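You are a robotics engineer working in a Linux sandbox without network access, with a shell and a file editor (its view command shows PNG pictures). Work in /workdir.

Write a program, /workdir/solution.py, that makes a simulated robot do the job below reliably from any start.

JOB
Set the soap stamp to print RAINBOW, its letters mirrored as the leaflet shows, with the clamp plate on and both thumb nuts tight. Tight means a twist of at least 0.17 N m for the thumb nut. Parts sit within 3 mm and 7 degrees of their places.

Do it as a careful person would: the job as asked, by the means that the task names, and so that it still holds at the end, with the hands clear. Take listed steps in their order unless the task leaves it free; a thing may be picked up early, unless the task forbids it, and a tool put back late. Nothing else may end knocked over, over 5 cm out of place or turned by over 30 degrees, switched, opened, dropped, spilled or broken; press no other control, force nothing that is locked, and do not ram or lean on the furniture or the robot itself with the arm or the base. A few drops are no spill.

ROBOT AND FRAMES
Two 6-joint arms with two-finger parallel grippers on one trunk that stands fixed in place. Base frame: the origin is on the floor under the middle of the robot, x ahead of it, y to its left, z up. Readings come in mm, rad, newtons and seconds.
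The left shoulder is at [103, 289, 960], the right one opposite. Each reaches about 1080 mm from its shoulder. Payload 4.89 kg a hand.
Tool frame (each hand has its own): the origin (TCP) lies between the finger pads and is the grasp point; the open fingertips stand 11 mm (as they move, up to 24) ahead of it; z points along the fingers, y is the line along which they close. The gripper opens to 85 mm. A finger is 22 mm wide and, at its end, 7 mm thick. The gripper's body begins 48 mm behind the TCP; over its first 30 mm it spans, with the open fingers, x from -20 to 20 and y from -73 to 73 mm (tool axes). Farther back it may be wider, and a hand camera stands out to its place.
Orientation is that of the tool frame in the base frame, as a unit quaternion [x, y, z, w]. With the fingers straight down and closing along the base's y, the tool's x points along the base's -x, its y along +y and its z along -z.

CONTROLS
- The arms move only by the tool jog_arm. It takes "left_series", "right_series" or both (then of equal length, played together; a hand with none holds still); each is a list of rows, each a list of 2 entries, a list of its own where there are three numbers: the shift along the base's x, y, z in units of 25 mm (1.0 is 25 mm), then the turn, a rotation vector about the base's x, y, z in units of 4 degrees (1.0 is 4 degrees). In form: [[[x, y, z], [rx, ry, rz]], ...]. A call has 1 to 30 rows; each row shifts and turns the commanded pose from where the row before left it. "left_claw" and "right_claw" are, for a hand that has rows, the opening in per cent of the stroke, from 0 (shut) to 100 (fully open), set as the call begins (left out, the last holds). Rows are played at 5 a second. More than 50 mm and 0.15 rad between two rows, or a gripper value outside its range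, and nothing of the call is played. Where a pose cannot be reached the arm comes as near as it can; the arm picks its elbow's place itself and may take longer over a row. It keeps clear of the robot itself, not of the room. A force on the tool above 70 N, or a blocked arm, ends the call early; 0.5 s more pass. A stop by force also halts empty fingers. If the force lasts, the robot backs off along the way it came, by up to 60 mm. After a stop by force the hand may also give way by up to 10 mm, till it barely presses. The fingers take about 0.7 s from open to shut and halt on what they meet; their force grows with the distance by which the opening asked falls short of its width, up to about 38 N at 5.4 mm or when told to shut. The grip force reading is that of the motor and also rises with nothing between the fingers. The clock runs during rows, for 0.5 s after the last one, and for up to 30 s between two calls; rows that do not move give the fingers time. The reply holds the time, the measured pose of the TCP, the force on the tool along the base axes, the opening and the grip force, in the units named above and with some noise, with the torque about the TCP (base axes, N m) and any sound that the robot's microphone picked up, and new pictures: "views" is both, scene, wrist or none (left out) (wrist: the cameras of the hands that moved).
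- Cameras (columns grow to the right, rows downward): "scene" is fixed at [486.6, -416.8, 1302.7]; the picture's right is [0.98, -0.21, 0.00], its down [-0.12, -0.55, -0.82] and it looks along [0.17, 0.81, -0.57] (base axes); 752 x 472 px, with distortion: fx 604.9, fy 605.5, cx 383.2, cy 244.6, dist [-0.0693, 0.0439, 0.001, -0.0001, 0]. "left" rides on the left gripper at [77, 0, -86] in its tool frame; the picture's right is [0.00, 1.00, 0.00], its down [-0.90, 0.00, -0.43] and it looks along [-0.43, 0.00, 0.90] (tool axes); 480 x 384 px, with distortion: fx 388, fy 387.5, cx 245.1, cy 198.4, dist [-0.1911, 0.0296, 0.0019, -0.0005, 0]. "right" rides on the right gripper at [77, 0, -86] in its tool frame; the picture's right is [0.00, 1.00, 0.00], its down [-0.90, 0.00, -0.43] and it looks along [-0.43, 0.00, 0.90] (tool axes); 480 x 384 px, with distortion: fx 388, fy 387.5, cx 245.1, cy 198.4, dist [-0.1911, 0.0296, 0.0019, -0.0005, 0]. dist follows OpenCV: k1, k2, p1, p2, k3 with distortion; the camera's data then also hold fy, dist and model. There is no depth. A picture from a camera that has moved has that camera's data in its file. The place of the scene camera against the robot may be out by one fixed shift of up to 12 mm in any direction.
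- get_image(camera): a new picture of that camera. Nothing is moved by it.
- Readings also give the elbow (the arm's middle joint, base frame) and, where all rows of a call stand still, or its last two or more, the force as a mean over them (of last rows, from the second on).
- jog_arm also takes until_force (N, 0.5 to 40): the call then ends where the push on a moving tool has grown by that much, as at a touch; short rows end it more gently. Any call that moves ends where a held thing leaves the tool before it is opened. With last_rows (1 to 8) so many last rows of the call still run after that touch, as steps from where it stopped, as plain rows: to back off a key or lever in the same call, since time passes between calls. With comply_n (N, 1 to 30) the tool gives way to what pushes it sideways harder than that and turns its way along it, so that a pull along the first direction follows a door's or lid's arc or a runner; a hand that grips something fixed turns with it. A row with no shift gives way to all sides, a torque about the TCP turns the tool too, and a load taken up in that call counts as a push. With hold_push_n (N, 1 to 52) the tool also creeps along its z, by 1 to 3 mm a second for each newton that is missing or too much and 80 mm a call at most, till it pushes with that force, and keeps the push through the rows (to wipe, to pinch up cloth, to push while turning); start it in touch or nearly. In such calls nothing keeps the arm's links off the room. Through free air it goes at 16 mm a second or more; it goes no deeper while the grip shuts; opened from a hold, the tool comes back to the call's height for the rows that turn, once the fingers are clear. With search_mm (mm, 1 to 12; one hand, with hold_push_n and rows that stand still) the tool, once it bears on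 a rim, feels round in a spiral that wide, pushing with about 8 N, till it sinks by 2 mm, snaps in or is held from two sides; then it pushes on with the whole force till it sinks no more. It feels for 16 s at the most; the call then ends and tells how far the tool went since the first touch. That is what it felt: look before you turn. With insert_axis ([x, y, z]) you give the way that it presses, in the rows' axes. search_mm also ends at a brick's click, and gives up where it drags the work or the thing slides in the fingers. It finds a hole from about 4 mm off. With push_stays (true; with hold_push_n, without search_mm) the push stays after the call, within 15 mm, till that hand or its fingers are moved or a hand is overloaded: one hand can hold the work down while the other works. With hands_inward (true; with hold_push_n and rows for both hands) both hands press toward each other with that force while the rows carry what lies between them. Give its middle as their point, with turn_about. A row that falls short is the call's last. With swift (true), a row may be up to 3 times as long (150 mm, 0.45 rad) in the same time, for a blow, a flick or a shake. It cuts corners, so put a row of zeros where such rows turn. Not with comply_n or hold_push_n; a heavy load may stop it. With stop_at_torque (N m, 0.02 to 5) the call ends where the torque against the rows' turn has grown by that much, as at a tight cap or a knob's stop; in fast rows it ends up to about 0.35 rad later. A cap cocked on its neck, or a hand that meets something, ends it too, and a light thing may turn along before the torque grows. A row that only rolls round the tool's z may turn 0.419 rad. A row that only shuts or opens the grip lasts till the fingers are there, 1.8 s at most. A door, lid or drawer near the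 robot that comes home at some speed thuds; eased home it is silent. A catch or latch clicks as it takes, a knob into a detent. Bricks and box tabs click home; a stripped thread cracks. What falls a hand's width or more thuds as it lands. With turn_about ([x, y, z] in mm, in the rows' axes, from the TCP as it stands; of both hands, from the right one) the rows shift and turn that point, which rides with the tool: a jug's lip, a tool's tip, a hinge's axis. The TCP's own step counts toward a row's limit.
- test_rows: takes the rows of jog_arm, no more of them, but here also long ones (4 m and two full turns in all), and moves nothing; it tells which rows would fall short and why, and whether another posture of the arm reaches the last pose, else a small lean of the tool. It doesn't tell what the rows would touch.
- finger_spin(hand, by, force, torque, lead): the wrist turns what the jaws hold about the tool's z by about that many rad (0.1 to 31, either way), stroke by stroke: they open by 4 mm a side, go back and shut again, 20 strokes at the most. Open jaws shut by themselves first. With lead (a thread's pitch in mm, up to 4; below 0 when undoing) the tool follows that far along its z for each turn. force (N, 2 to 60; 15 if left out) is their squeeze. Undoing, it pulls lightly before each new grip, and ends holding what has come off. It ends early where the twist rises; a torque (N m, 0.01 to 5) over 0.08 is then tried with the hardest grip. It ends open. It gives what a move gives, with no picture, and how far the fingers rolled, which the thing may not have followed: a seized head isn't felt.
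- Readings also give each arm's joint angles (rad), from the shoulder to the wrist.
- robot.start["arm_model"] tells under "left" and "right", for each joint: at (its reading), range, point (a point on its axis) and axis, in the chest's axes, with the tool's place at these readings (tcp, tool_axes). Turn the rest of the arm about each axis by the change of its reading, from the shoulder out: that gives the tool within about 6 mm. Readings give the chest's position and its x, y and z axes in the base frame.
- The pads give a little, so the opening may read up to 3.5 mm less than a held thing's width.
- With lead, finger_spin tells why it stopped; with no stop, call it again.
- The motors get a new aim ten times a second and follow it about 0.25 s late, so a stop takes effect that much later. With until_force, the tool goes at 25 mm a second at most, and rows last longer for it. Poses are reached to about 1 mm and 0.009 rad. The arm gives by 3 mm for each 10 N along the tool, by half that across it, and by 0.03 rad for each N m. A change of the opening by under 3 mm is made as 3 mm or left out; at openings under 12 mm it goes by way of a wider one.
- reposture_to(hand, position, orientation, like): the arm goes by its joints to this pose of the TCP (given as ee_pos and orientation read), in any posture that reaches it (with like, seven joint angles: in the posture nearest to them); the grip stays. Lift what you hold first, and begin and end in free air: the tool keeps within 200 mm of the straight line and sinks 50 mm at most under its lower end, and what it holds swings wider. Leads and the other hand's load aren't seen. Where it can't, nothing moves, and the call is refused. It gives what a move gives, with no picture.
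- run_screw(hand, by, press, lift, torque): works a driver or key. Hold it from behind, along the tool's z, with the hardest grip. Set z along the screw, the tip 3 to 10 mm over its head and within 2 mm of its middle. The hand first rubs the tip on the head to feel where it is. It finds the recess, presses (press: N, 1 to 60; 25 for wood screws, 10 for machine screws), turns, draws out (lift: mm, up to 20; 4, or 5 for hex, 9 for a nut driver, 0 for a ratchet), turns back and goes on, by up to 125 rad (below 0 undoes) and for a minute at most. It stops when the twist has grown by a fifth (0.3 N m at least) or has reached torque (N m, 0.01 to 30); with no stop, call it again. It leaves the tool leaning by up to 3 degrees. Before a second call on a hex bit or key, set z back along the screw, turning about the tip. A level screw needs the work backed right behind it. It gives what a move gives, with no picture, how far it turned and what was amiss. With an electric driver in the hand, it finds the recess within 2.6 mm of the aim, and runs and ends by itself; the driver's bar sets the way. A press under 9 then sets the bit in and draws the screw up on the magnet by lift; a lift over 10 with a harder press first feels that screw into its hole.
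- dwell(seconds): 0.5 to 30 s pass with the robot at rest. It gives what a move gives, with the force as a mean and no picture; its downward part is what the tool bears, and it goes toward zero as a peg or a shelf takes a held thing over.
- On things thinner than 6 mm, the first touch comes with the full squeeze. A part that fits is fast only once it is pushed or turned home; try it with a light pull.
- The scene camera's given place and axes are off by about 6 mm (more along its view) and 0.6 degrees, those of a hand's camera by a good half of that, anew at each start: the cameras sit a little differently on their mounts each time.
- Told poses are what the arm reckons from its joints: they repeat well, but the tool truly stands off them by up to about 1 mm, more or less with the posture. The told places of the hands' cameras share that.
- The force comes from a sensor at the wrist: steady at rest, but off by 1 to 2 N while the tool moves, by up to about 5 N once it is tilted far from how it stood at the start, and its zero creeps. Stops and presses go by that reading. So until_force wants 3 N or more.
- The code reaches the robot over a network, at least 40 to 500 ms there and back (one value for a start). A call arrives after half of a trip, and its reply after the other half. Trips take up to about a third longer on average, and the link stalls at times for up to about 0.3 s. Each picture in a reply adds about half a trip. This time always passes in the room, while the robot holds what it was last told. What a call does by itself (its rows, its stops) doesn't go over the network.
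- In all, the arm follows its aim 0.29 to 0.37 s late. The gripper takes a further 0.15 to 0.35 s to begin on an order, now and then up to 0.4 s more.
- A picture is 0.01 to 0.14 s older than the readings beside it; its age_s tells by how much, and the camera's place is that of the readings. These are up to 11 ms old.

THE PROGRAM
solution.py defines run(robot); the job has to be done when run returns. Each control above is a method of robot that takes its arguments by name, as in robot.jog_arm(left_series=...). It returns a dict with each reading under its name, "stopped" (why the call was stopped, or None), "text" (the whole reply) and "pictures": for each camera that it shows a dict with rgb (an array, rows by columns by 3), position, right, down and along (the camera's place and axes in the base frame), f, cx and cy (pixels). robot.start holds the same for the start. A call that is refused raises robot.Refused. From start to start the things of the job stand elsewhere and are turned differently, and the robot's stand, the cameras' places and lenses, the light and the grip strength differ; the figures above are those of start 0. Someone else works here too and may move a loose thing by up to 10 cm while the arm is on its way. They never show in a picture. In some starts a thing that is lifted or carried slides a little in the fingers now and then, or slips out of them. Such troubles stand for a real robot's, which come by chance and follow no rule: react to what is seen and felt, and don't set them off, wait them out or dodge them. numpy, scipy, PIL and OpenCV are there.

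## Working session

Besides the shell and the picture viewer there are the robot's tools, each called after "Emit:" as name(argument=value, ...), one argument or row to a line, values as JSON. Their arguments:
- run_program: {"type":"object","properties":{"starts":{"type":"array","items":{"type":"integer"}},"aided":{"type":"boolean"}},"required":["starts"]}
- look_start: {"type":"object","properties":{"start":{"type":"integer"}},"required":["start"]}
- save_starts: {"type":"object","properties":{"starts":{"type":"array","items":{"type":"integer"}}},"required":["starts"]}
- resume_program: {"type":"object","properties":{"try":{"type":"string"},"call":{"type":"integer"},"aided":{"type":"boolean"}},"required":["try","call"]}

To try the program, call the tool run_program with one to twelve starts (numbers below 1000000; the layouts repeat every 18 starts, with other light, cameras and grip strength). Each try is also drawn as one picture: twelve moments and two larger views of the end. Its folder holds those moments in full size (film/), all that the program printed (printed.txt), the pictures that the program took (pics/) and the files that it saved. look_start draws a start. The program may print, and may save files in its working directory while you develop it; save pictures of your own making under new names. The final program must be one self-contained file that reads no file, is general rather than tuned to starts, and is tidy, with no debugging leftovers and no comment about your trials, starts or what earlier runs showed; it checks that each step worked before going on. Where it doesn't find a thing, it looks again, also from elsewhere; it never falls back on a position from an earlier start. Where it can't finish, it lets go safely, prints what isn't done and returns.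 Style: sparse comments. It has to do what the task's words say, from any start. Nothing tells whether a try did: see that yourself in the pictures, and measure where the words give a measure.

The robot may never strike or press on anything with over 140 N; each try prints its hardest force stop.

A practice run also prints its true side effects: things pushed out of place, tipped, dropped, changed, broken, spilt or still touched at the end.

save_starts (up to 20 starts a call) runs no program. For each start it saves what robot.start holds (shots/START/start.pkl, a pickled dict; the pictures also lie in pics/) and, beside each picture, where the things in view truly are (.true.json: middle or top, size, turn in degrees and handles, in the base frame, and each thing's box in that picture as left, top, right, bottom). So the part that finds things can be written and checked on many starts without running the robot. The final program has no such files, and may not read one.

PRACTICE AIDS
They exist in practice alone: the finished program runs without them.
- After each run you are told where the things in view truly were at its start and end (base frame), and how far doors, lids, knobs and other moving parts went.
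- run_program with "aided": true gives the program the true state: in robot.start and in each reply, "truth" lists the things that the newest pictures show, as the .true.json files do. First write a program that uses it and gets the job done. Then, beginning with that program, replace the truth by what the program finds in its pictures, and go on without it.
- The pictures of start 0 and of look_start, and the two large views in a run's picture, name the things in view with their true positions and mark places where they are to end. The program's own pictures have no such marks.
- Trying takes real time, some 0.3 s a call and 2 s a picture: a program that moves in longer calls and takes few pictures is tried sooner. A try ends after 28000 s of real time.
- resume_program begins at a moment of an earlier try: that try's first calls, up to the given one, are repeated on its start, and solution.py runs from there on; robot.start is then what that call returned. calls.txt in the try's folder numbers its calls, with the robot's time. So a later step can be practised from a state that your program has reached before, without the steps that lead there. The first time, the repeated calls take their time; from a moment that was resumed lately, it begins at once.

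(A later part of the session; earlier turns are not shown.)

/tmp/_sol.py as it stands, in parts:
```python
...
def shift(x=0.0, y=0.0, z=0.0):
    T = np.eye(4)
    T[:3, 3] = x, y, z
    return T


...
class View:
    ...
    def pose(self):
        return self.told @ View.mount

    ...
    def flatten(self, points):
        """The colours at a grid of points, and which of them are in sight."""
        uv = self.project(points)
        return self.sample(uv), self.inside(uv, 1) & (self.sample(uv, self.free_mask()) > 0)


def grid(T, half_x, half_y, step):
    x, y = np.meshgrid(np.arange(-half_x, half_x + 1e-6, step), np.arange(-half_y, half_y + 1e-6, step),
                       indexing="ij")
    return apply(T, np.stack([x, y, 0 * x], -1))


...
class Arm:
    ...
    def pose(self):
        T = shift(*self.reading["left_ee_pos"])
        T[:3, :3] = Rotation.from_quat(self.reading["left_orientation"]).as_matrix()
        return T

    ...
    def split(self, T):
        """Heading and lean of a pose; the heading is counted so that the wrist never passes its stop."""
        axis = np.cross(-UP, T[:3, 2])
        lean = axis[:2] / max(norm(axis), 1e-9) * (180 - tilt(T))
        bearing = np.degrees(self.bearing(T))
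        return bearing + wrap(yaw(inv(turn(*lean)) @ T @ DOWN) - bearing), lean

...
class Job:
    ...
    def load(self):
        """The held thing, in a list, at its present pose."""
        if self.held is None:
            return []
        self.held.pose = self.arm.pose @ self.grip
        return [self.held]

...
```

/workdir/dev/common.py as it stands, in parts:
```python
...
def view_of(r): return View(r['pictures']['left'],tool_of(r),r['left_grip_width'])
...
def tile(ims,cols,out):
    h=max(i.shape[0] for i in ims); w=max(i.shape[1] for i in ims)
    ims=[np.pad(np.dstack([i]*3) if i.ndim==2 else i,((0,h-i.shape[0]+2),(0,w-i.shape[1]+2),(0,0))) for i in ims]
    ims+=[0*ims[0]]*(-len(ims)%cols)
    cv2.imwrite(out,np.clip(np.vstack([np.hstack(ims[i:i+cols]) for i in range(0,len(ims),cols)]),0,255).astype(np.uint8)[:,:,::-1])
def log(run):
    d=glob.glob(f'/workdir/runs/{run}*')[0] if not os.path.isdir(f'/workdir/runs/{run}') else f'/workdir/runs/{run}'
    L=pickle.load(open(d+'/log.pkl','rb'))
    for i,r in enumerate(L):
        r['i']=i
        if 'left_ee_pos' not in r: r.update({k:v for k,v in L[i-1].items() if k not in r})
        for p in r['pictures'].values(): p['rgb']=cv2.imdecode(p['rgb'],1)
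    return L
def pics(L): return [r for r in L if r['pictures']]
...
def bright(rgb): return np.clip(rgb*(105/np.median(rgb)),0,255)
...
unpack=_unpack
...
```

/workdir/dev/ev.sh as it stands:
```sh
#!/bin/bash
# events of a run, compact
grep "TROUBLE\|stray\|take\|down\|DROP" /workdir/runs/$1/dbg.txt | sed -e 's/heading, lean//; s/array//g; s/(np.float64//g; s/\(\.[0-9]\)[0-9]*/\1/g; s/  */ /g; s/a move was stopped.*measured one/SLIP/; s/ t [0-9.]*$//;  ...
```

Emit:
run_program(
  starts=[99,100,101,102,103,104,105,106,107],
)

```text
start 99: the program ran to its end; ended at 818 s after 241 calls; force stops 0; side effects: none; picture: runs/027_start99/film.png
truly, at the start (base frame, mm): stamp holder middle [825.0, 125.0, 758.0], turned -90.0 degrees; w letter block middle [711.0, 448.0, 758.0], turned 20.0 degrees; o letter block middle [881.0, 240.0, 758.0], turned -9.0 degrees; b letter block middle [736.0, 27.0, 758.0], turned 86.0 degrees; n letter block middle [842.0, 322.0, 758.0], turned 166.0 degrees; i letter block middle [723.0, 120.0, 758.0], turned -107.0 degrees; a letter block middle [694.0, 357.0, 758.0], turned 93.0 degrees; r letter block middle [739.0, 72.0, 758.0], turned 74.0 degrees; clamp plate middle [945.0, 93.0, 758.0], turned -88.0 degrees; thumb nut middle [897.0, 389.0, 747.0], turned -175.0 degrees; thumb nut middle [931.0, 230.0, 747.0], turned -106.0 degrees; p letter block middle [743.0, 346.0, 758.0], turned -87.0 degrees; e letter block middle [736.0, 158.0, 758.0], turned -88.0 degrees; lid middle [967.0, -150.0, 845.0], turned -20.0 degrees
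truly, at the end (base frame, mm): stamp holder middle [825.0, 126.0, 758.0], turned -90.0 degrees; w letter block middle [825.0, 169.0, 770.0], turned -90.0 degrees; o letter block middle [825.0, 150.0, 770.0], turned -90.0 degrees; b letter block middle [825.0, 135.0, 770.0], turned -90.0 degrees; n letter block middle [825.0, 121.0, 770.0], turned -90.0 degrees; i letter block middle [824.0, 108.0, 770.0], turned -90.0 degrees; a letter block middle [825.0, 95.0, 770.0], turned -90.0 degrees; r letter block middle [825.0, 79.0, 770.0], turned -91.0 degrees; clamp plate middle [825.0, 125.0, 764.0], turned -90.0 degrees; thumb nut middle [825.0, 214.0, 775.0], turned 126.0 degrees; thumb nut middle [825.0, 38.0, 775.0], turned -146.0 degrees; e letter block middle [736.0, 158.0, 758.0], turned -88.0 degrees; plate rest middle [945.0, 93.0, 747.0], turned -88.0 degrees; p letter block middle [743.0, 346.0, 758.0], turned -87.0 degrees; lid middle [1018.0, -112.0, 845.0], turned -40.0 degrees; lid middle [967.0, -150.0, 845.0], turned -20.0 degrees
the stamp is set to RAINBOW

start 100: the program ran to its end; ended at 697 s after 174 calls; force stops 0; side effects: none; picture: runs/027_start100/film.png
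truly, at the start (base frame, mm): stamp holder middle [724.0, 168.0, 758.0], turned -89.0 degrees; w letter block middle [618.0, 309.0, 758.0], turned -116.0 degrees; o letter block middle [624.0, 71.0, 758.0], turned -102.0 degrees; b letter block middle [711.0, 342.0, 758.0], turned -149.0 degrees; n letter block middle [754.0, 542.0, 758.0], turned 6.0 degrees; i letter block middle [628.0, 111.0, 758.0], turned -165.0 degrees; a letter block middle [651.0, 450.0, 758.0], turned -81.0 degrees; r letter block middle [633.0, 152.0, 758.0], turned 180.0 degrees; clamp plate middle [806.0, 155.0, 758.0], turned -88.0 degrees; thumb nut middle [747.0, 389.0, 747.0], turned 104.0 degrees; thumb nut middle [696.0, 26.0, 747.0], turned -111.0 degrees; p letter block middle [643.0, 396.0, 758.0], turned -87.0 degrees; e letter block middle [636.0, 208.0, 758.0], turned -88.0 degrees; lid middle [867.0, -100.0, 845.0], turned -20.0 degrees; purple dye bottle middle [867.0, -100.0, 805.0], turned -20.0 degrees; lid middle [918.0, -62.0, 845.0], turned -40.0 degrees
truly, at the end (base frame, mm): stamp holder middle [723.0, 169.0, 758.0], turned -89.0 degrees; w letter block middle [723.0, 213.0, 770.0], turned -89.0 degrees; o letter block middle [723.0, 194.0, 770.0], turned 91.0 degrees; b letter block middle [724.0, 179.0, 770.0], turned -89.0 degrees; n letter block middle [724.0, 164.0, 770.0], turned 91.0 degrees; i letter block middle [724.0, 152.0, 770.0], turned -89.0 degrees; a letter block middle [724.0, 139.0, 770.0], turned -89.0 degrees; r letter block middle [725.0, 123.0, 770.0], turned -90.0 degrees; clamp plate middle [724.0, 169.0, 764.0], turned -89.0 degrees; thumb nut middle [722.0, 257.0, 775.0], turned 164.0 degrees; thumb nut middle [725.0, 81.0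, 775.0], turned -54.0 degrees; e letter block middle [636.0, 208.0, 758.0], turned -88.0 degrees; plate rest middle [806.0, 155.0, 747.0], turned -88.0 degrees; p letter block middle [643.0, 396.0, 758.0], turned -87.0 degrees; lid middle [918.0, -62.0, 845.0], turned -40.0 degrees; lid middle [867.0, -100.0, 845.0], turned -20.0 degrees
the stamp is set to RAINBOW

start 101: the program ran to its end; ended at 805 s after 209 calls; force stops 0; side effects: none; picture: runs/027_start101/film.png
truly, at the start (base frame, mm): stamp holder middle [703.0, 391.0, 758.0], turned 116.0 degrees; w letter block middle [535.0, 409.0, 758.0], turned 93.0 degrees; o letter block middle [611.0, 156.0, 758.0], turned -86.0 degrees; b letter block middle [783.0, 183.0, 758.0], turned -176.0 degrees; n letter block middle [535.0, 254.0, 758.0], turned -114.0 degrees; i letter block middle [597.0, 349.0, 758.0], turned -84.0 degrees; a letter block middle [622.0, 69.0, 758.0], turned 10.0 degrees; r letter block middle [640.0, -17.0, 758.0], turned 179.0 degrees; clamp plate middle [720.0, 126.0, 758.0], turned -82.0 degrees; thumb nut middle [556.0, 40.0, 747.0], turned -4.0 degrees; thumb nut middle [575.0, 205.0, 747.0], turned 90.0 degrees; lid middle [767.0, -150.0, 845.0], turned -20.0 degrees; e letter block middle [536.0, 158.0, 758.0], turned -88.0 degrees; p letter block middle [543.0, 346.0, 758.0], turned -87.0 degrees; lid middle [818.0, -112.0, 845.0], turned -40.0 degrees; purple dye bottle middle [767.0, -150.0, 805.0], turned -20.0 degrees
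truly, at the end (base frame, mm): stamp holder middle [713.0, 311.0, 758.0], turned 132.0 degrees; w letter block middle [683.0, 344.0, 770.0], turned -48.0 degrees; o letter block middle [696.0, 330.0, 770.0], turned -48.0 degrees; b letter block middle [706.0, 318.0, 770.0], turned -48.0 degrees; n letter block middle [716.0, 308.0, 770.0], turned -48.0 degrees; i letter block middle [724.0, 299.0, 770.0], turned -48.0 degrees; a letter block middle [733.0, 289.0, 770.0], turned -47.0 degrees; r letter block middle [743.0, 278.0, 770.0], turned -47.0 degrees; clamp plate middle [713.0, 312.0, 764.0], turned -47.0 degrees; thumb nut middle [653.0, 376.0, 775.0], turned 23.0 degrees; thumb nut middle [772.0, 246.0, 775.0], turned 60.0 degrees; p letter block middle [543.0, 346.0, 758.0], turned -87.0 degrees; plate rest middle [720.0, 126.0, 747.0], turned -82.0 degrees; leaflet middle [957.0, 256.0, 873.0], turned -102.0 degrees; e letter block middle [536.0, 158.0, 758.0], turned -88.0 degrees; lid middle [818.0, -112.0, 845.0], turned -40.0 degrees
the stamp is set to RAINBOW

start 102: the program ran to its end; ended at 751 s after 224 calls; force stops 0; side effects: none; picture: runs/027_start102/film.png
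truly, at the start (base frame, mm): stamp holder middle [732.0, 123.0, 758.0], turned -90.0 degrees; w letter block middle [882.0, 12.0, 758.0], turned -128.0 degrees; o letter block middle [728.0, 372.0, 758.0], turned -162.0 degrees; b letter block middle [664.0, 5.0, 758.0], turned -46.0 degrees; n letter block middle [685.0, 354.0, 758.0], turned -65.0 degrees; i letter block middle [639.0, 381.0, 758.0], turned 169.0 degrees; a letter block middle [717.0, 273.0, 758.0], turned 44.0 degrees; r letter block middle [636.0, 217.0, 758.0], turned 174.0 degrees; clamp plate middle [812.0, 112.0, 758.0], turned -87.0 degrees; thumb nut middle [838.0, 273.0, 747.0], turned 122.0 degrees; thumb nut middle [781.0, 447.0, 747.0], turned 112.0 degrees; e letter block middle [636.0, 158.0, 758.0], turned -88.0 degrees; lid middle [867.0, -150.0, 845.0], turned -20.0 degrees; plate rest middle [812.0, 112.0, 747.0], turned -87.0 degrees; p letter block middle [643.0, 346.0, 758.0], turned -87.0 degrees; purple dye bottle middle [867.0, -150.0, 805.0], turned -20.0 degrees
truly, at the end (base frame, mm): stamp holder middle [731.0, 124.0, 758.0], turned -90.0 degrees; w letter block middle [732.0, 168.0, 770.0], turned -90.0 degrees; o letter block middle [731.0, 149.0, 770.0], turned 90.0 degrees; b letter block middle [732.0, 133.0, 770.0], turned -90.0 degrees; n letter block middle [731.0, 119.0, 770.0], turned -90.0 degrees; i letter block middle [731.0, 106.0, 770.0], turned 90.0 degrees; a letter block middle [732.0, 93.0, 770.0], turned -90.0 degrees; r letter block middle [731.0, 78.0, 770.0], turned -89.0 degrees; clamp plate middle [732.0, 123.0, 764.0], turned -90.0 degrees; thumb nut middle [732.0, 36.0, 775.0], turned 62.0 degrees; thumb nut middle [731.0, 212.0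, 775.0], turned -5.0 degrees; plate rest middle [812.0, 112.0, 747.0], turned -87.0 degrees; e letter block middle [636.0, 158.0, 758.0], turned -88.0 degrees; p letter block middle [643.0, 346.0, 758.0], turned -87.0 degrees; lid middle [918.0, -112.0, 845.0], turned -40.0 degrees; lid middle [867.0, -150.0, 845.0], turned -20.0 degrees
the stamp is set to RAINBOW

start 103: the program ran to its end; ended at 834 s after 237 calls; force stops 0; side effects: none; picture: runs/027_start103/film.png
truly, at the start (base frame, mm): stamp holder middle [768.0, 206.0, 758.0], turned -80.0 degrees; w letter block middle [944.0, 268.0, 758.0], turned 127.0 degrees; o letter block middle [936.0, 122.0, 758.0], turned -111.0 degrees; b letter block middle [667.0, 47.0, 758.0], turned -124.0 degrees; n letter block middle [663.0, 310.0, 758.0], turned -63.0 degrees; i letter block middle [699.0, 89.0, 758.0], turned -162.0 degrees; a letter block middle [670.0, 503.0, 758.0], turned -106.0 degrees; r letter block middle [792.0, 51.0, 758.0], turned -87.0 degrees; clamp plate middle [866.0, 148.0, 758.0], turned -93.0 degrees; thumb nut middle [882.0, 337.0, 747.0], turned 24.0 degrees; thumb nut middle [779.0, 351.0, 747.0], turned -160.0 degrees; p letter block middle [693.0, 396.0, 758.0], turned -87.0 degrees; lid middle [917.0, -100.0, 845.0], turned -20.0 degrees; e letter block middle [686.0, 208.0, 758.0], turned -88.0 degrees; purple dye bottle middle [917.0, -100.0, 805.0], turned -20.0 degrees
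truly, at the end (base frame, mm): stamp holder middle [767.0, 206.0, 758.0], turned -80.0 degrees; w letter block middle [759.0, 249.0, 770.0], turned -80.0 degrees; o letter block middle [763.0, 231.0, 770.0], turned -80.0 degrees; b letter block middle [766.0, 216.0, 770.0], turned -80.0 degrees; n letter block middle [768.0, 201.0, 770.0], turned 100.0 degrees; i letter block middle [771.0, 189.0, 770.0], turned -80.0 degrees; a letter block middle [773.0, 177.0, 770.0], turned -80.0 degrees; r letter block middle [776.0, 162.0, 770.0], turned -80.0 degrees; clamp plate middle [768.0, 205.0, 764.0], turned -80.0 degrees; thumb nut middle [752.0, 293.0, 775.0], turned 83.0 degrees; thumb nut middle [783.0, 120.0, 775.0], turned 170.0 degrees; e letter block middle [686.0, 208.0, 758.0], turned -88.0 degrees; plate rest middle [867.0, 149.0, 747.0], turned -91.0 degrees; p letter block middle [693.0, 396.0, 758.0], turned -87.0 degrees; lid middle [968.0, -62.0, 845.0], turned -40.0 degrees; leaflet middle [1093.0, 322.0, 873.0], turned -95.0 degrees
a part slipped out of the fingers; trying again
the stamp is set to RAINBOW

start 104: the program ran to its end; ended at 695 s after 189 calls; force stops 0; side effects: none; picture: runs/027_start104/film.png
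truly, at the start (base frame, mm): stamp holder middle [636.0, 159.0, 758.0], turned -91.0 degrees; w letter block middle [712.0, 355.0, 758.0], turned 176.0 degrees; o letter block middle [574.0, 9.0, 758.0], turned 48.0 degrees; b letter block middle [822.0, 124.0, 758.0], turned 122.0 degrees; n letter block middle [531.0, 233.0, 758.0], turned 156.0 degrees; i letter block middle [591.0, 386.0, 758.0], turned -97.0 degrees; a letter block middle [598.0, 307.0, 758.0], turned -1.0 degrees; r letter block middle [793.0, 254.0, 758.0], turned 99.0 degrees; clamp plate middle [720.0, 90.0, 758.0], turned -100.0 degrees; thumb nut middle [616.0, 506.0, 747.0], turned 148.0 degrees; thumb nut middle [758.0, 320.0, 747.0], turned -107.0 degrees; p letter block middle [543.0, 346.0, 758.0], turned -87.0 degrees; lid middle [767.0, -150.0, 845.0], turned -20.0 degrees; e letter block middle [536.0, 158.0, 758.0], turned -88.0 degrees; lid middle [818.0, -112.0, 845.0], turned -40.0 degrees; purple dye bottle middle [767.0, -150.0, 805.0], turned -20.0 degrees
truly, at the end (base frame, mm): stamp holder middle [635.0, 160.0, 758.0], turned -91.0 degrees; w letter block middle [636.0, 204.0, 770.0], turned -91.0 degrees; o letter block middle [635.0, 185.0, 770.0], turned -91.0 degrees; b letter block middle [635.0, 169.0, 770.0], turned -91.0 degrees; n letter block middle [635.0, 155.0, 770.0], turned -91.0 degrees; i letter block middle [635.0, 143.0, 770.0], turned -91.0 degrees; a letter block middle [634.0, 130.0, 770.0], turned -91.0 degrees; r letter block middle [634.0, 114.0, 770.0], turned -91.0 degrees; clamp plate middle [636.0, 159.0, 764.0], turned -91.0 degrees; thumb nut middle [633.0, 72.0, 775.0], turned -9.0 degrees; thumb nut middle [637.0, 248.0, 775.0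], turned -48.0 degrees; e letter block middle [536.0, 158.0, 758.0], turned -88.0 degrees; plate rest middle [720.0, 90.0, 747.0], turned -100.0 degrees; lid middle [818.0, -112.0, 845.0], turned -40.0 degrees; leaflet middle [972.0, 212.0, 873.0], turned -92.0 degrees; lid middle [767.0, -150.0, 845.0], turned -20.0 degrees
the stamp is set to RAINBOW

start 105: the program ran to its end; ended at 756 s after 188 calls; force stops 0; side effects: none; picture: runs/027_start105/film.png
truly, at the start (base frame, mm): stamp holder middle [606.0, 126.0, 758.0], turned -87.0 degrees; w letter block middle [717.0, 306.0, 758.0], turned -81.0 degrees; o letter block middle [608.0, 366.0, 758.0], turned 118.0 degrees; b letter block middle [510.0, 19.0, 758.0], turned 102.0 degrees; n letter block middle [567.0, 300.0, 758.0], turned 148.0 degrees; i letter block middle [818.0, 127.0, 758.0], turned 70.0 degrees; a letter block middle [661.0, 395.0, 758.0], turned -68.0 degrees; r letter block middle [514.0, 105.0, 758.0], turned -107.0 degrees; clamp plate middle [695.0, 122.0, 758.0], turned -87.0 degrees; thumb nut middle [764.0, 316.0, 747.0], turned -129.0 degrees; thumb nut middle [652.0, -16.0, 747.0], turned -128.0 degrees; p letter block middle [543.0, 346.0, 758.0], turned -87.0 degrees; lid middle [767.0, -150.0, 845.0], turned -20.0 degrees; lid middle [818.0, -112.0, 845.0], turned -40.0 degrees; purple dye bottle middle [767.0, -150.0, 805.0], turned -20.0 degrees; e letter block middle [536.0, 158.0, 758.0], turned -88.0 degrees
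truly, at the end (base frame, mm): stamp holder middle [606.0, 126.0, 758.0], turned -87.0 degrees; w letter block middle [603.0, 170.0, 770.0], turned -86.0 degrees; o letter block middle [605.0, 151.0, 770.0], turned -86.0 degrees; b letter block middle [605.0, 136.0, 770.0], turned -86.0 degrees; n letter block middle [607.0, 122.0, 770.0], turned 94.0 degrees; i letter block middle [607.0, 109.0, 770.0], turned 94.0 degrees; a letter block middle [608.0, 96.0, 770.0], turned -86.0 degrees; r letter block middle [609.0, 81.0, 770.0], turned -86.0 degrees; clamp plate middle [606.0, 126.0, 764.0], turned -86.0 degrees; thumb nut middle [601.0, 214.0, 775.0], turned -69.0 degrees; thumb nut middle [611.0, 39.0, 775.0], turned -99.0 degrees; e letter block middle [536.0, 158.0, 758.0], turned -88.0 degrees; plate rest middle [695.0, 122.0, 747.0], turned -87.0 degrees; lid middle [818.0, -112.0, 845.0], turned -40.0 degrees; lid middle [767.0, -150.0, 845.0], turned -20.0 degrees; red dye bottle middle [818.0, -112.0, 805.0], turned -40.0 degrees
the stamp is set to RAINBOW

start 106: the program ran to its end; ended at 1189 s after 304 calls; force stops 0; side effects: none; picture: runs/027_start106/film.png
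truly, at the start (base frame, mm): stamp holder middle [623.0, 154.0, 758.0], turned -95.0 degrees; w letter block middle [558.0, 311.0, 758.0], turned -3.0 degrees; o letter block middle [553.0, 220.0, 758.0], turned 160.0 degrees; b letter block middle [805.0, 228.0, 758.0], turned 145.0 degrees; n letter block middle [808.0, 140.0, 758.0], turned 46.0 degrees; i letter block middle [763.0, 355.0, 758.0], turned -117.0 degrees; a letter block middle [530.0, 424.0, 758.0], turned 17.0 degrees; r letter block middle [542.0, 42.0, 758.0], turned -155.0 degrees; clamp plate middle [718.0, 119.0, 758.0], turned -86.0 degrees; thumb nut middle [688.0, 330.0, 747.0], turned 133.0 degrees; thumb nut middle [632.0, 488.0, 747.0], turned 124.0 degrees; lid middle [767.0, -150.0, 845.0], turned -20.0 degrees; lid middle [818.0, -112.0, 845.0], turned -40.0 degrees; purple dye bottle middle [767.0, -150.0, 805.0], turned -20.0 degrees; p letter block middle [543.0, 346.0, 758.0], turned -87.0 degrees; lid middle [854.0, -138.0, 845.0], turned -10.0 degrees
truly, at the end (base frame, mm): stamp holder middle [622.0, 154.0, 758.0], turned -94.0 degrees; w letter block middle [626.0, 198.0, 770.0], turned -94.0 degrees; o letter block middle [624.0, 179.0, 770.0], turned -94.0 degrees; b letter block middle [623.0, 164.0, 770.0], turned -94.0 degrees; n letter block middle [622.0, 150.0, 770.0], turned 86.0 degrees; i letter block middle [621.0, 137.0, 770.0], turned -94.0 degrees; a letter block middle [620.0, 125.0, 770.0], turned -94.0 degrees; r letter block middle [619.0, 109.0, 770.0], turned -94.0 degrees; clamp plate middle [622.0, 155.0, 764.0], turned -94.0 degrees; thumb nut middle [629.0, 242.0, 775.0], turned 12.0 degrees; thumb nut middle [615.0, 67.0, 775.0], turned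 80.0 degrees; e letter block middle [536.0, 158.0, 758.0], turned -88.0 degrees; plate rest middle [718.0, 119.0, 747.0], turned -86.0 degrees; p letter block middle [543.0, 346.0, 758.0], turned -87.0 degrees; lid middle [818.0, -112.0, 845.0], turned -40.0 degrees; lid middle [767.0, -150.0, 845.0], turned -20.0 degrees
a part slipped out of the fingers; trying again
a part slipped out of the fingers; trying again
a part slipped out of the fingers; trying again
the stamp is set to RAINBOW

start 107: the program ran to its end; ended at 764 s after 217 calls; force stops 0; side effects: none; picture: runs/027_start107/film.png
truly, at the start (base frame, mm): stamp holder middle [575.0, 238.0, 758.0], turned -102.0 degrees; w letter block middle [628.0, 455.0, 758.0], turned -150.0 degrees; o letter block middle [488.0, 581.0, 758.0], turned 141.0 degrees; b letter block middle [493.0, 439.0, 758.0], turned -103.0 degrees; n letter block middle [630.0, 645.0, 758.0], turned 149.0 degrees; i letter block middle [753.0, 266.0, 758.0], turned -146.0 degrees; a letter block middle [649.0, 395.0, 758.0], turned -22.0 degrees; r letter block middle [562.0, 410.0, 758.0], turned -141.0 degrees; clamp plate middle [684.0, 249.0, 758.0], turned -83.0 degrees; thumb nut middle [487.0, 198.0, 747.0], turned -125.0 degrees; thumb nut middle [544.0, 564.0, 747.0], turned 116.0 degrees; p letter block middle [493.0, 496.0, 758.0], turned -87.0 degrees; lid middle [717.0, 0.0, 845.0], turned -20.0 degrees; purple dye bottle middle [717.0, 0.0, 805.0], turned -20.0 degrees; lid middle [768.0, 38.0, 845.0], turned -40.0 degrees; e letter block middle [486.0, 308.0, 758.0], turned -88.0 degrees
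truly, at the end (base frame, mm): stamp holder middle [574.0, 238.0, 758.0], turned -102.0 degrees; w letter block middle [583.0, 281.0, 770.0], turned -101.0 degrees; o letter block middle [579.0, 263.0, 770.0], turned -101.0 degrees; b letter block middle [576.0, 248.0, 770.0], turned -101.0 degrees; n letter block middle [574.0, 234.0, 770.0], turned -101.0 degrees; i letter block middle [571.0, 221.0, 770.0], turned 79.0 degrees; a letter block middle [569.0, 209.0, 770.0], turned -101.0 degrees; r letter block middle [565.0, 192.0, 770.0], turned -101.0 degrees; clamp plate middle [575.0, 239.0, 764.0], turned -101.0 degrees; thumb nut middle [557.0, 152.0, 775.0], turned 170.0 degrees; thumb nut middle [592.0, 325.0, 775.0], turned 172.0 degrees; e letter block middle [486.0, 308.0, 758.0], turned -88.0 degrees; plate rest middle [684.0, 249.0, 747.0], turned -83.0 degrees; lid middle [717.0, 0.0, 845.0], turned -20.0 degrees; lid middle [768.0, 38.0, 845.0], turned -40.0 degrees; purple dye bottle middle [717.0, 0.0, 805.0], turned -20.0 degrees
the stamp is set to RAINBOW
```

View /workdir/runs/027_start101/film.png

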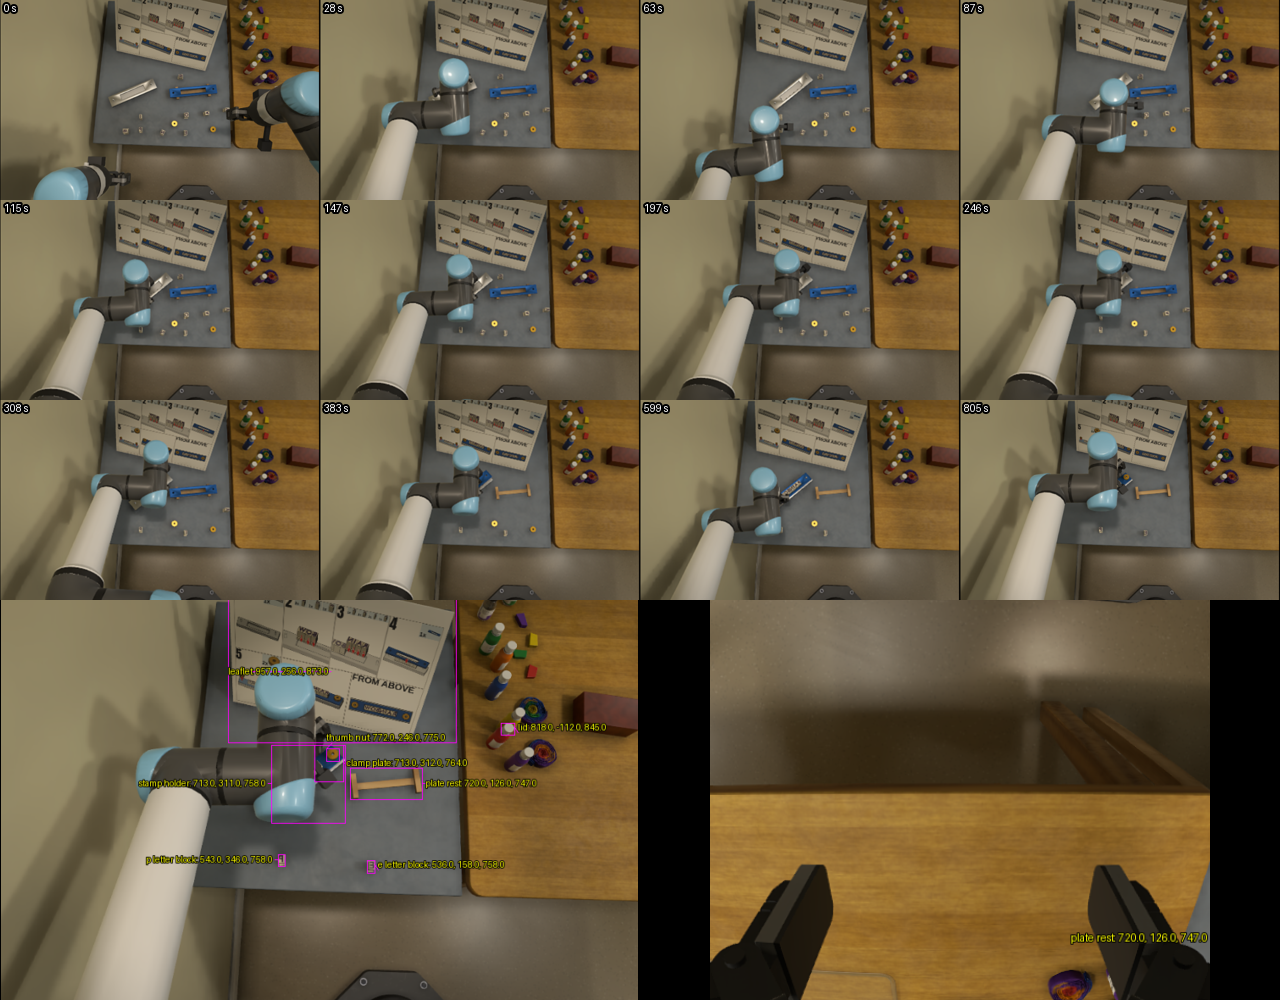

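```bash
cd /workdir; ls runs/027_start101 runs/027_start101/film; for s in 103 106; do echo == $s; dev/ev.sh 027_start$s; done
```

```text
runs/027_start101:
calls.txt
dbg.txt
film
film.png
log.pkl
pics
printed.txt
solution.py
states.pkl

runs/027_start101/film:
00_0s.png
01_28s.png
02_63s.png
03_87s.png
04_115s.png
05_147s.png
06_197s.png
07_246s.png
08_308s.png
09_383s.png
10_599s.png
11_805s.png
== 103
[8] take W [943.2 269.4 757.0] 126 0 ((126.2), ([ 0., -0.])) 18 30
[34] take O [935.9 122.6 756.9] -112 0 ((-21.5), ([-3.3 , -8.3])) 16.9 29
[42] down True [ 0.5 -0.2 0.2] 0 ((-20.7), ([-3.1, -8.2 ]))
[45] take O [943.6 287.0 756.9] -111 0 ((-110.9), ([ 0., -0.])) 18 30
[79] take B [666.9 46.9 756.9] -124 0 ((-123.7), ([-0., 0.])) 18 30
[95] take N [662.7 309.6 756.9] 117 0 ((-63.4), ([0., 0.])) 18 30
[114] take I [698.8 89.5 756.9] -163 0 ((17.0), ([-0., -0.])) 18 30
[128] take A [670.6 502.9 756.8] -106 0 ((-106.2), ([17.2, -5.0])) 18 30
[136] down True [ 0.7 0.6 -1.3] 0 ((-105.8), ([17.3, -4.9]))
[139] take A [763.7 417.7 756.8] -105 0 ((-105.3), ([ 0., -0.])) 18 30
[157] take R [792.3 51.1 756.8] -88 0 ((-87.9), ([-0., -0.])) 18 30
[169] take plate [866.1 148.9 757.8] -93 0 ((-92.8), ([ 0., -0.])) 40 52
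[173] TROUBLE a part slipped out of the fingers [866.6 148.9 833.7] 29.5
[178] stray plate [0.6 0.7 0.6] [872.9 151.1 756.8] [-0. 0.0 1. ] 
[180] take plate [873. 151.4 757.8] -86 0 ((-86.2), ([ 0., -0.])) 40 52
[193] take nut [882.2 337.3 748.8] 0 0 ((-89.9), ([-0., 0.])) 25 37
[213] take nut [778.6 350.8 748.8] 0 0 ((1.8e-09), ([ 0., -0.])) 25 37
== 106
[8] take W [557.4 310.6 757.0] -4 0 ((-4.2), ([ 0., -0.])) 18 30
[16] down True [0.0 0.4 0.2] 0 ((-2.7), ([0.0, 0.4]))
[19] take W [620.9 365.5 757.0] -4 0 ((-3.9), ([ 0., -0.])) 18 30
[41] take O [552.6 220.2 757.0] 158 0 ((-21.5), ([-0., -0.])) 18 30
[57] take B [804.9 227.8 757.0] 145 0 ((144.9), ([0., 0.])) 18 30
[77] take N [807.2 139.7 756.9] -133 0 ((-132.8), ([-0., -0.])) 18 30
[92] take I [762.9 354.3 756.9] -116 0 ((-115.9), ([-0., 0.])) 18 30
[109] take A [530.0 424.2 756.9] 17 0 ((106.8), ([8.6, 2.6 ])) 16.1 28
[113] TROUBLE a part slipped out of the fingers [532.1 417.1 833.2] 0.0
[119] stray A [0.8 0.7 0.8] [520.6 455.5 750.6] [-0.0 0.9 -0.1 ] 
[121] take A [520.4 455.7 750.8] -161 97 ((-70.9), ([19.2, 6.6])) 16.1 28
[129] down True [-0.0 -0.0 -0.8] 97 ((19.0), ([-6.6, 19.3]))
[134] stray A [0.6 0.6 0.8] [529.3 255.5 750.8] [-0.0 0.9 -0.1 ] 
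[136] take A [530.0 255.5 750.8] -70 97 ((-160.4), ([ 17.2, -48.6])) 16.1 28
[144] down True [1.6 0.1 0.0] 0 ((-160.2), ([-15.2, 42.4]))
[149] stray A [0.6 0.3 0.6] [529.9 255.3 757.2] [0. 0. 1.] 
[150] take A [530.2 255.7 756.9] 110 0 ((109.9), ([-0., 0.])) 18 30
[155] TROUBLE a part slipped out of the fingers [583.1 173.4 835.4] 0.0
[160] stray A [0.7 0.5 0.7] [553.0 183.7 748.3] [1. 0.0 0. ] 
[162] take A [553.2 183.7 747.9] -88 90 ((90.3), ([0., 0.])) 36 48
[170] down True [-0.3 -0.0 0.2] 90 ((120.3), ([-0.1 , -0.0]))
[176] stray A [0.8 0.5 0.8] [529.3 245.9 748.2] [ 1. 0.0 -0.0] 
[178] take A [529.9 246.1 747.9] -79 90 ((-149.4), ([ 22.8, -38.7])) 18 30
[186] down True [0.0 0.5 0.3] 0 ((-149.3), ([-22.8, 38.5]))
[191] stray A [0.4 0.5 0.7] [529.3 245.7 756.8] [-0. 0.0 1. ] 
[192] take A [529.4 246.0 756.9] 32 0 ((31.6), ([ 0., -0.])) 18 30
[208] take R [541.8 41.3 757.3] -155 0 ((-155.1), ([-0., -0.])) 18 30
[223] take plate [718.5 118.9 758.3] -86 0 ((-85.9), ([-0., -0.])) 40 52
[241] take nut [688.0 329.6 749.3] 0 0 ((90.0), ([0., 0.])) 25 37
[259] stray nut [0.8 0.8 0.8] [631.7 487.6 748.5] [ 0.0 -0.0 1. ] 
[260] take nut [632.0 487.6 749.3] 0 0 ((90.0), ([27., -0.])) 25 37
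[268] down True [ 0.1 0.7 -0.1] 0 ((89.9), ([27.1, -0. ]))
[271] take nut [630.5 366.2 749.3] 0 0 ((89.9), ([ 0., -0.])) 25 37
[275] TROUBLE a part slipped out of the fingers [630.4 366.2 823.8] 0.0
[280] stray nut [0.8 0.8 0.8] [630.2 367.1 749.2] [ 0.0 -0.0 1. ] 
[282] take nut [630.1 367.6 749.3] 0 0 ((7.1e-08), ([ 0., -0.])) 25 37
```

```bash
cd /workdir; ls shots | tr '\n' ' '; python3 - <<'EOF'
import json,glob
for s in sorted(int(x.split('/')[-1]) for x in glob.glob('shots/*') if x.split('/')[-1].isdigit()):
    for f in glob.glob(f'shots/{s}/pics/*scene.true.json'):
        d=json.load(open(f)); 
        things=d if isinstance(d,list) else d.get('things',d)
        for t in things:
            if 'holder' in str(t.get('name',t)): print(s,{k:v for k,v in t.items() if k not in('box',)})
EOF
cat > dev/q9.py <<'EOF'
from common import *
ims=[]
for run in ('027_start101','027_start100'):
    L=log(run); S=pickle.load(open(f'/workdir/runs/{run}/states.pkl','rb'))
    ks=sorted(S); job=unpack(S[ks[1]],None); H=job.scene.holder
    for r in pics(L)[1:7]:
        v=view_of(r); P=grid(H.pose@shift(z=20),120,34,0.4); rgb,valid=v.flatten(P)
        if valid.mean()>0.95: ims.append(bright(rgb.transpose(1,0,2)[::-1])*0.9)
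tile(ims[:10],2,'/workdir/view/q.png'); print(len(ims))
EOF
cd dev; python3 q9.py
```

```text
0 1 10 11 12 13 14 15 16 17 2 3 4 5 6 7 8 9 0 {'name': 'stamp holder', 'centre': [619.0, 178.0, 758.0], 'size': [212.0, 48.0, 37.0], 'yaw': -82.0, 'tilt': 0, 'foot_top_z': [740.0, 777.0]}
1 {'name': 'stamp holder', 'centre': [738.0, 106.0, 758.0], 'size': [212.0, 48.0, 37.0], 'yaw': -90.0, 'tilt': 0, 'foot_top_z': [740.0, 777.0]}
2 {'name': 'stamp holder', 'centre': [719.0, 216.0, 758.0], 'size': [212.0, 48.0, 37.0], 'yaw': -88.0, 'tilt': 0, 'foot_top_z': [740.0, 777.0]}
3 {'name': 'stamp holder', 'centre': [704.0, 161.0, 758.0], 'size': [212.0, 48.0, 37.0], 'yaw': -89.0, 'tilt': 0, 'foot_top_z': [740.0, 777.0]}
4 {'name': 'stamp holder', 'centre': [722.0, 144.0, 758.0], 'size': [212.0, 48.0, 37.0], 'yaw': -81.0, 'tilt': 0, 'foot_top_z': [740.0, 777.0]}
5 {'name': 'stamp holder', 'centre': [776.0, 241.0, 758.0], 'size': [212.0, 48.0, 37.0], 'yaw': -82.0, 'tilt': 0, 'foot_top_z': [740.0, 777.0]}
6 {'name': 'stamp holder', 'centre': [619.0, 230.0, 758.0], 'size': [212.0, 48.0, 37.0], 'yaw': -87.0, 'tilt': 0, 'foot_top_z': [740.0, 777.0]}
7 {'name': 'stamp holder', 'centre': [735.0, 230.0, 758.0], 'size': [212.0, 48.0, 37.0], 'yaw': -86.0, 'tilt': 0, 'foot_top_z': [740.0, 777.0]}
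8 {'name': 'stamp holder', 'centre': [715.0, 135.0, 758.0], 'size': [212.0, 48.0, 37.0], 'yaw': -91.0, 'tilt': 0, 'foot_top_z': [740.0, 777.0]}
9 {'name': 'stamp holder', 'centre': [825.0, 125.0, 758.0], 'size': [212.0, 48.0, 37.0], 'yaw': -90.0, 'tilt': 0, 'foot_top_z': [740.0, 777.0]}
10 {'name': 'stamp holder', 'centre': [724.0, 168.0, 758.0], 'size': [212.0, 48.0, 37.0], 'yaw': -89.0, 'tilt': 0, 'foot_top_z': [740.0, 777.0]}
11 {'name': 'stamp holder', 'centre': [703.0, 391.0, 758.0], 'size': [212.0, 48.0, 37.0], 'yaw': 116.0, 'tilt': 0, 'foot_top_z': [740.0, 777.0]}
12 {'name': 'stamp holder', 'centre': [732.0, 123.0, 758.0], 'size': [212.0, 48.0, 37.0], 'yaw': -90.0, 'tilt': 0, 'foot_top_z': [740.0, 777.0]}
13 {'name': 'stamp holder', 'centre': [768.0, 206.0, 758.0], 'size': [212.0, 48.0, 37.0], 'yaw': -80.0, 'tilt': 0, 'foot_top_z': [740.0, 777.0]}
14 {'name': 'stamp holder', 'centre': [636.0, 159.0, 758.0], 'size': [212.0, 48.0, 37.0], 'yaw': -91.0, 'tilt': 0, 'foot_top_z': [740.0, 777.0]}
15 {'name': 'stamp holder', 'centre': [606.0, 126.0, 758.0], 'size': [212.0, 48.0, 37.0], 'yaw': -87.0, 'tilt': 0, 'foot_top_z': [740.0, 777.0]}
16 {'name': 'stamp holder', 'centre': [623.0, 154.0, 758.0], 'size': [212.0, 48.0, 37.0], 'yaw': -95.0, 'tilt': 0, 'foot_top_z': [740.0, 777.0]}
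17 {'name': 'stamp holder', 'centre': [575.0, 238.0, 758.0], 'size': [212.0, 48.0, 37.0], 'yaw': -102.0, 'tilt': 0, 'foot_top_z': [740.0, 777.0]}
2
```

```bash
cd /workdir; cat > dev/q9.py <<'EOF'
from common import *
ims=[]
for run in ('027_start101','027_start100','027_start104'):
    L=log(run); S=pickle.load(open(f'/workdir/runs/{run}/states.pkl','rb'))
    ks=sorted(S); job=unpack(S[ks[1]],None); H=job.scene.holder; n=0
    for r in pics(L)[0:9]:
        v=view_of(r); P=grid(H.pose@shift(z=20),120,44,0.4); rgb,valid=v.flatten(P)
        if valid.mean()>0.6 and n<4: n+=1; ims.append(np.clip(rgb.transpose(1,0,2)[::-1]*(200/np.percentile(rgb,97)),0,255))
tile(ims[:10],2,'/workdir/view/q.png'); print(len(ims))
EOF
cd dev; python3 q9.py
```

```text
8
```

View /workdir/view/q.png

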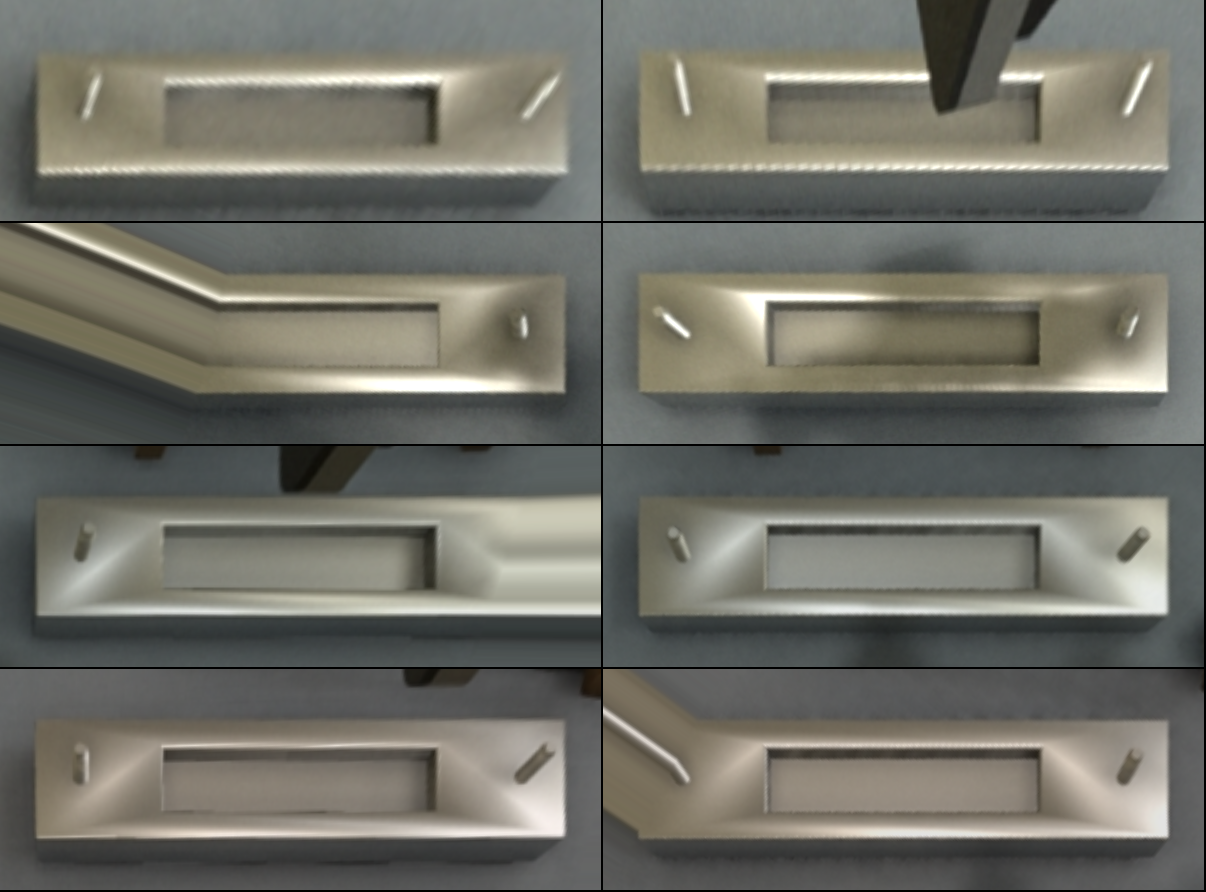

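```bash
cd /workdir; cat src/*.py | grep -v '#DBG' > /tmp/fin.py; python3 -m pyflakes /tmp/fin.py 2>&1 | head; awk 'length>120' /tmp/fin.py | wc -l; for f in src/*.py; do grep -v '#DBG' $f | awk -v f=$f 'length>120{print f": "length": "$0}'; done; python3 - <<'EOF'
import ast,re
s=open('/tmp/fin.py').read(); t=ast.parse(s)
names=set()
for n in ast.walk(t):
    if isinstance(n,(ast.FunctionDef,ast.ClassDef)): names.add(n.name)
    if isinstance(n,ast.Name) and isinstance(n.ctx,ast.Store): names.add(n.id)
    if isinstance(n,ast.Attribute) and isinstance(n.ctx,ast.Store): names.add(n.attr)
    if isinstance(n,ast.alias): names.add(n.asname or n.name)
print([n for n in names if len(re.findall(r'\b'+re.escape(n)+r'\b',s))<2])
top={n.name for n in t.body if isinstance(n,(ast.FunctionDef,ast.ClassDef))}|{'count','product','copy'}
for f in ast.walk(t):
    if isinstance(f,ast.FunctionDef):
        st={n.id for n in ast.walk(f) if isinstance(n,ast.Name) and isinstance(n.ctx,ast.Store)}
        ar={a.arg for a in f.args.args}
        ld={n.id for n in ast.walk(f) if isinstance(n,ast.Name) and isinstance(n.ctx,ast.Load)}
        if (st|ar)&top: print('shadow',f.name,(st|ar)&top)
        if (st|ar)-ld-{'_','self'}: print('unused',f.name,(st|ar)-ld-{'_','self'})
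EOF
```

```text
python3.13: No module named pyflakes
24
src/c_room.py: 125:         self.slant, self.back = max(lines, key=lambda l: np.sum(abs(far - l[1] - l[0] * (y[columns] - self.left + 300)) < 5))
src/d_vision.py: 121:     """For the thing's edge points in sight: the points, the pixel gradient across the edge, and where the edge shows."""
src/d_vision.py: 126:     ink = np.clip(cv2.GaussianBlur(hue, (0, 0), 1) - cv2.blur(hue, (41, 41)) / (cv2.blur(1.0 * valid, (41, 41)) + 1e-6), 0, 1)
src/d_vision.py: 126:     blobs = [cv2.connectedComponentsWithStats(cv2.morphologyEx(np.uint8(ink > level), cv2.MORPH_CLOSE, np.ones((size, size))))
src/d_vision.py: 121:             hole, face = [np.median(view.sample(view.project(apply(nut.pose, circle(r, 14))))[..., 0]) for r in (1.5, 7)]
src/d_vision.py: 126:             share_flipped = best_fit(flipped, [view], others, around(flipped.pose), spread=(3, 3, 0.001, 0.001, 0.001, 0.001))
src/d_vision2.py: 125:             np.uint8(~(edges & (abs(wrap(np.degrees(angle) - 90 - 15 * k, 180)) < 20))), cv2.DIST_L2, 3) for k in range(12)])
src/d_vision2.py: 126:         colour = dict(plate=-cast / 0.5, nut=np.maximum(cast / 0.3 - 1, glare)).get(name, np.maximum(cast / 0.2, glare / 0.3))
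src/d_vision2.py: 124:         noise = 0.5 * step * random.normal(size=(len(parents), 6)) * (np.arange(len(parents)) >= len(parents) / 12)[:, None]
src/d_vision2.py: 137:             seeds.append((Rotation.from_euler("xyz", turns, degrees=True), random.normal(place(pose) + 18 * UP, (6, 6, 12), (count, 3))))
src/d_vision2.py: 130:             level = Rotation.from_rotvec(random.uniform(0, 2 * np.pi, (count, 1)) * UP) * resting[np.arange(count) % len(resting)]
src/d_vision2.py: 129:             seeds += [(rotations, random.normal(centre, 6, (count, 3))) for rotations in (level, Rotation.random(count, random))]
src/f_planner.py: 129:         lack = np.maximum(0, thing.shape.radius + (50 if thing.stray else 25) - self.footprints([thing]).query(points[:, :2])[0])
src/g_scene.py: 126:         return [t for t in self.things if t.name not in ("holder", "plate", "rest") and t not in self.mounted and not t.stray]
src/g_scene.py: 122:             options.append((best_fit(bar, views, [], around(bar.pose), reaches=(8, 6, 4, 2.5, 2, 1.5)), height, bar.pose))
src/g_scene.py: 132:                     other in self.loose and thing.shape.radius < 50 and norm(other.middle - thing.middle) < 12 + 18 * other.misses):
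src/g_scene.py: 124:         on_stud = name == "nut" and self.holder and norm(abs(place(inv(self.holder.pose) @ thing.pose)[:2]) - (STUD, 0)) < 4
src/h_grasps.py: 126:         self.tool = frame @ turn(x=cant[0]) @ turn(y=lean) @ turn(z=cant[1]) @ DOWN @ shift(side, 0, depth - fingertip(width))
src/h_grasps.py: 131:     for lean, point, heading in product((0, 25, 45), apply(thing.pose, tops[:1 if thing.name in WIDTH else 4]), range(0, 360, 30)):
src/i_job.py: 126:         self.scene.learn([self.picture(self.planner.viewpoint(target, 310, heading), 85) for target, heading in self.sweep()])
src/i_job.py: 130:         self.scene.hunt(name, [self.picture(self.planner.viewpoint(target, span, heading, 10), 85) for heading in (-110, 0, 110)])
src/i_job.py: 123:         """Pinches a thing any way round and puts it down, as it lies, where there is more room. Tells whether it could."""
src/i_job.py: 136:                 if distance(new, thing.pose) > 30 and self.planner.vacant(thing, new, footprints) and self.reachable(thing, new, grasp):
src/i_job.py: 123:                 scene.things[:] = [t for t in scene.things if t.name != name and not (t.stray and t.contains(part.middle))]
['run']
shadow edge_samples {'count'}
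shadow glyph_templates {'faces'}
shadow correlation {'count'}
shadow read_glyph {'faces'}
shadow fit_held {'count'}
shadow evolve {'box'}
shadow find_strays {'count'}
shadow sees {'hidden'}
shadow measure {'count'}
shadow between {'count'}
shadow lower {'count'}
shadow spots {'count'}
```

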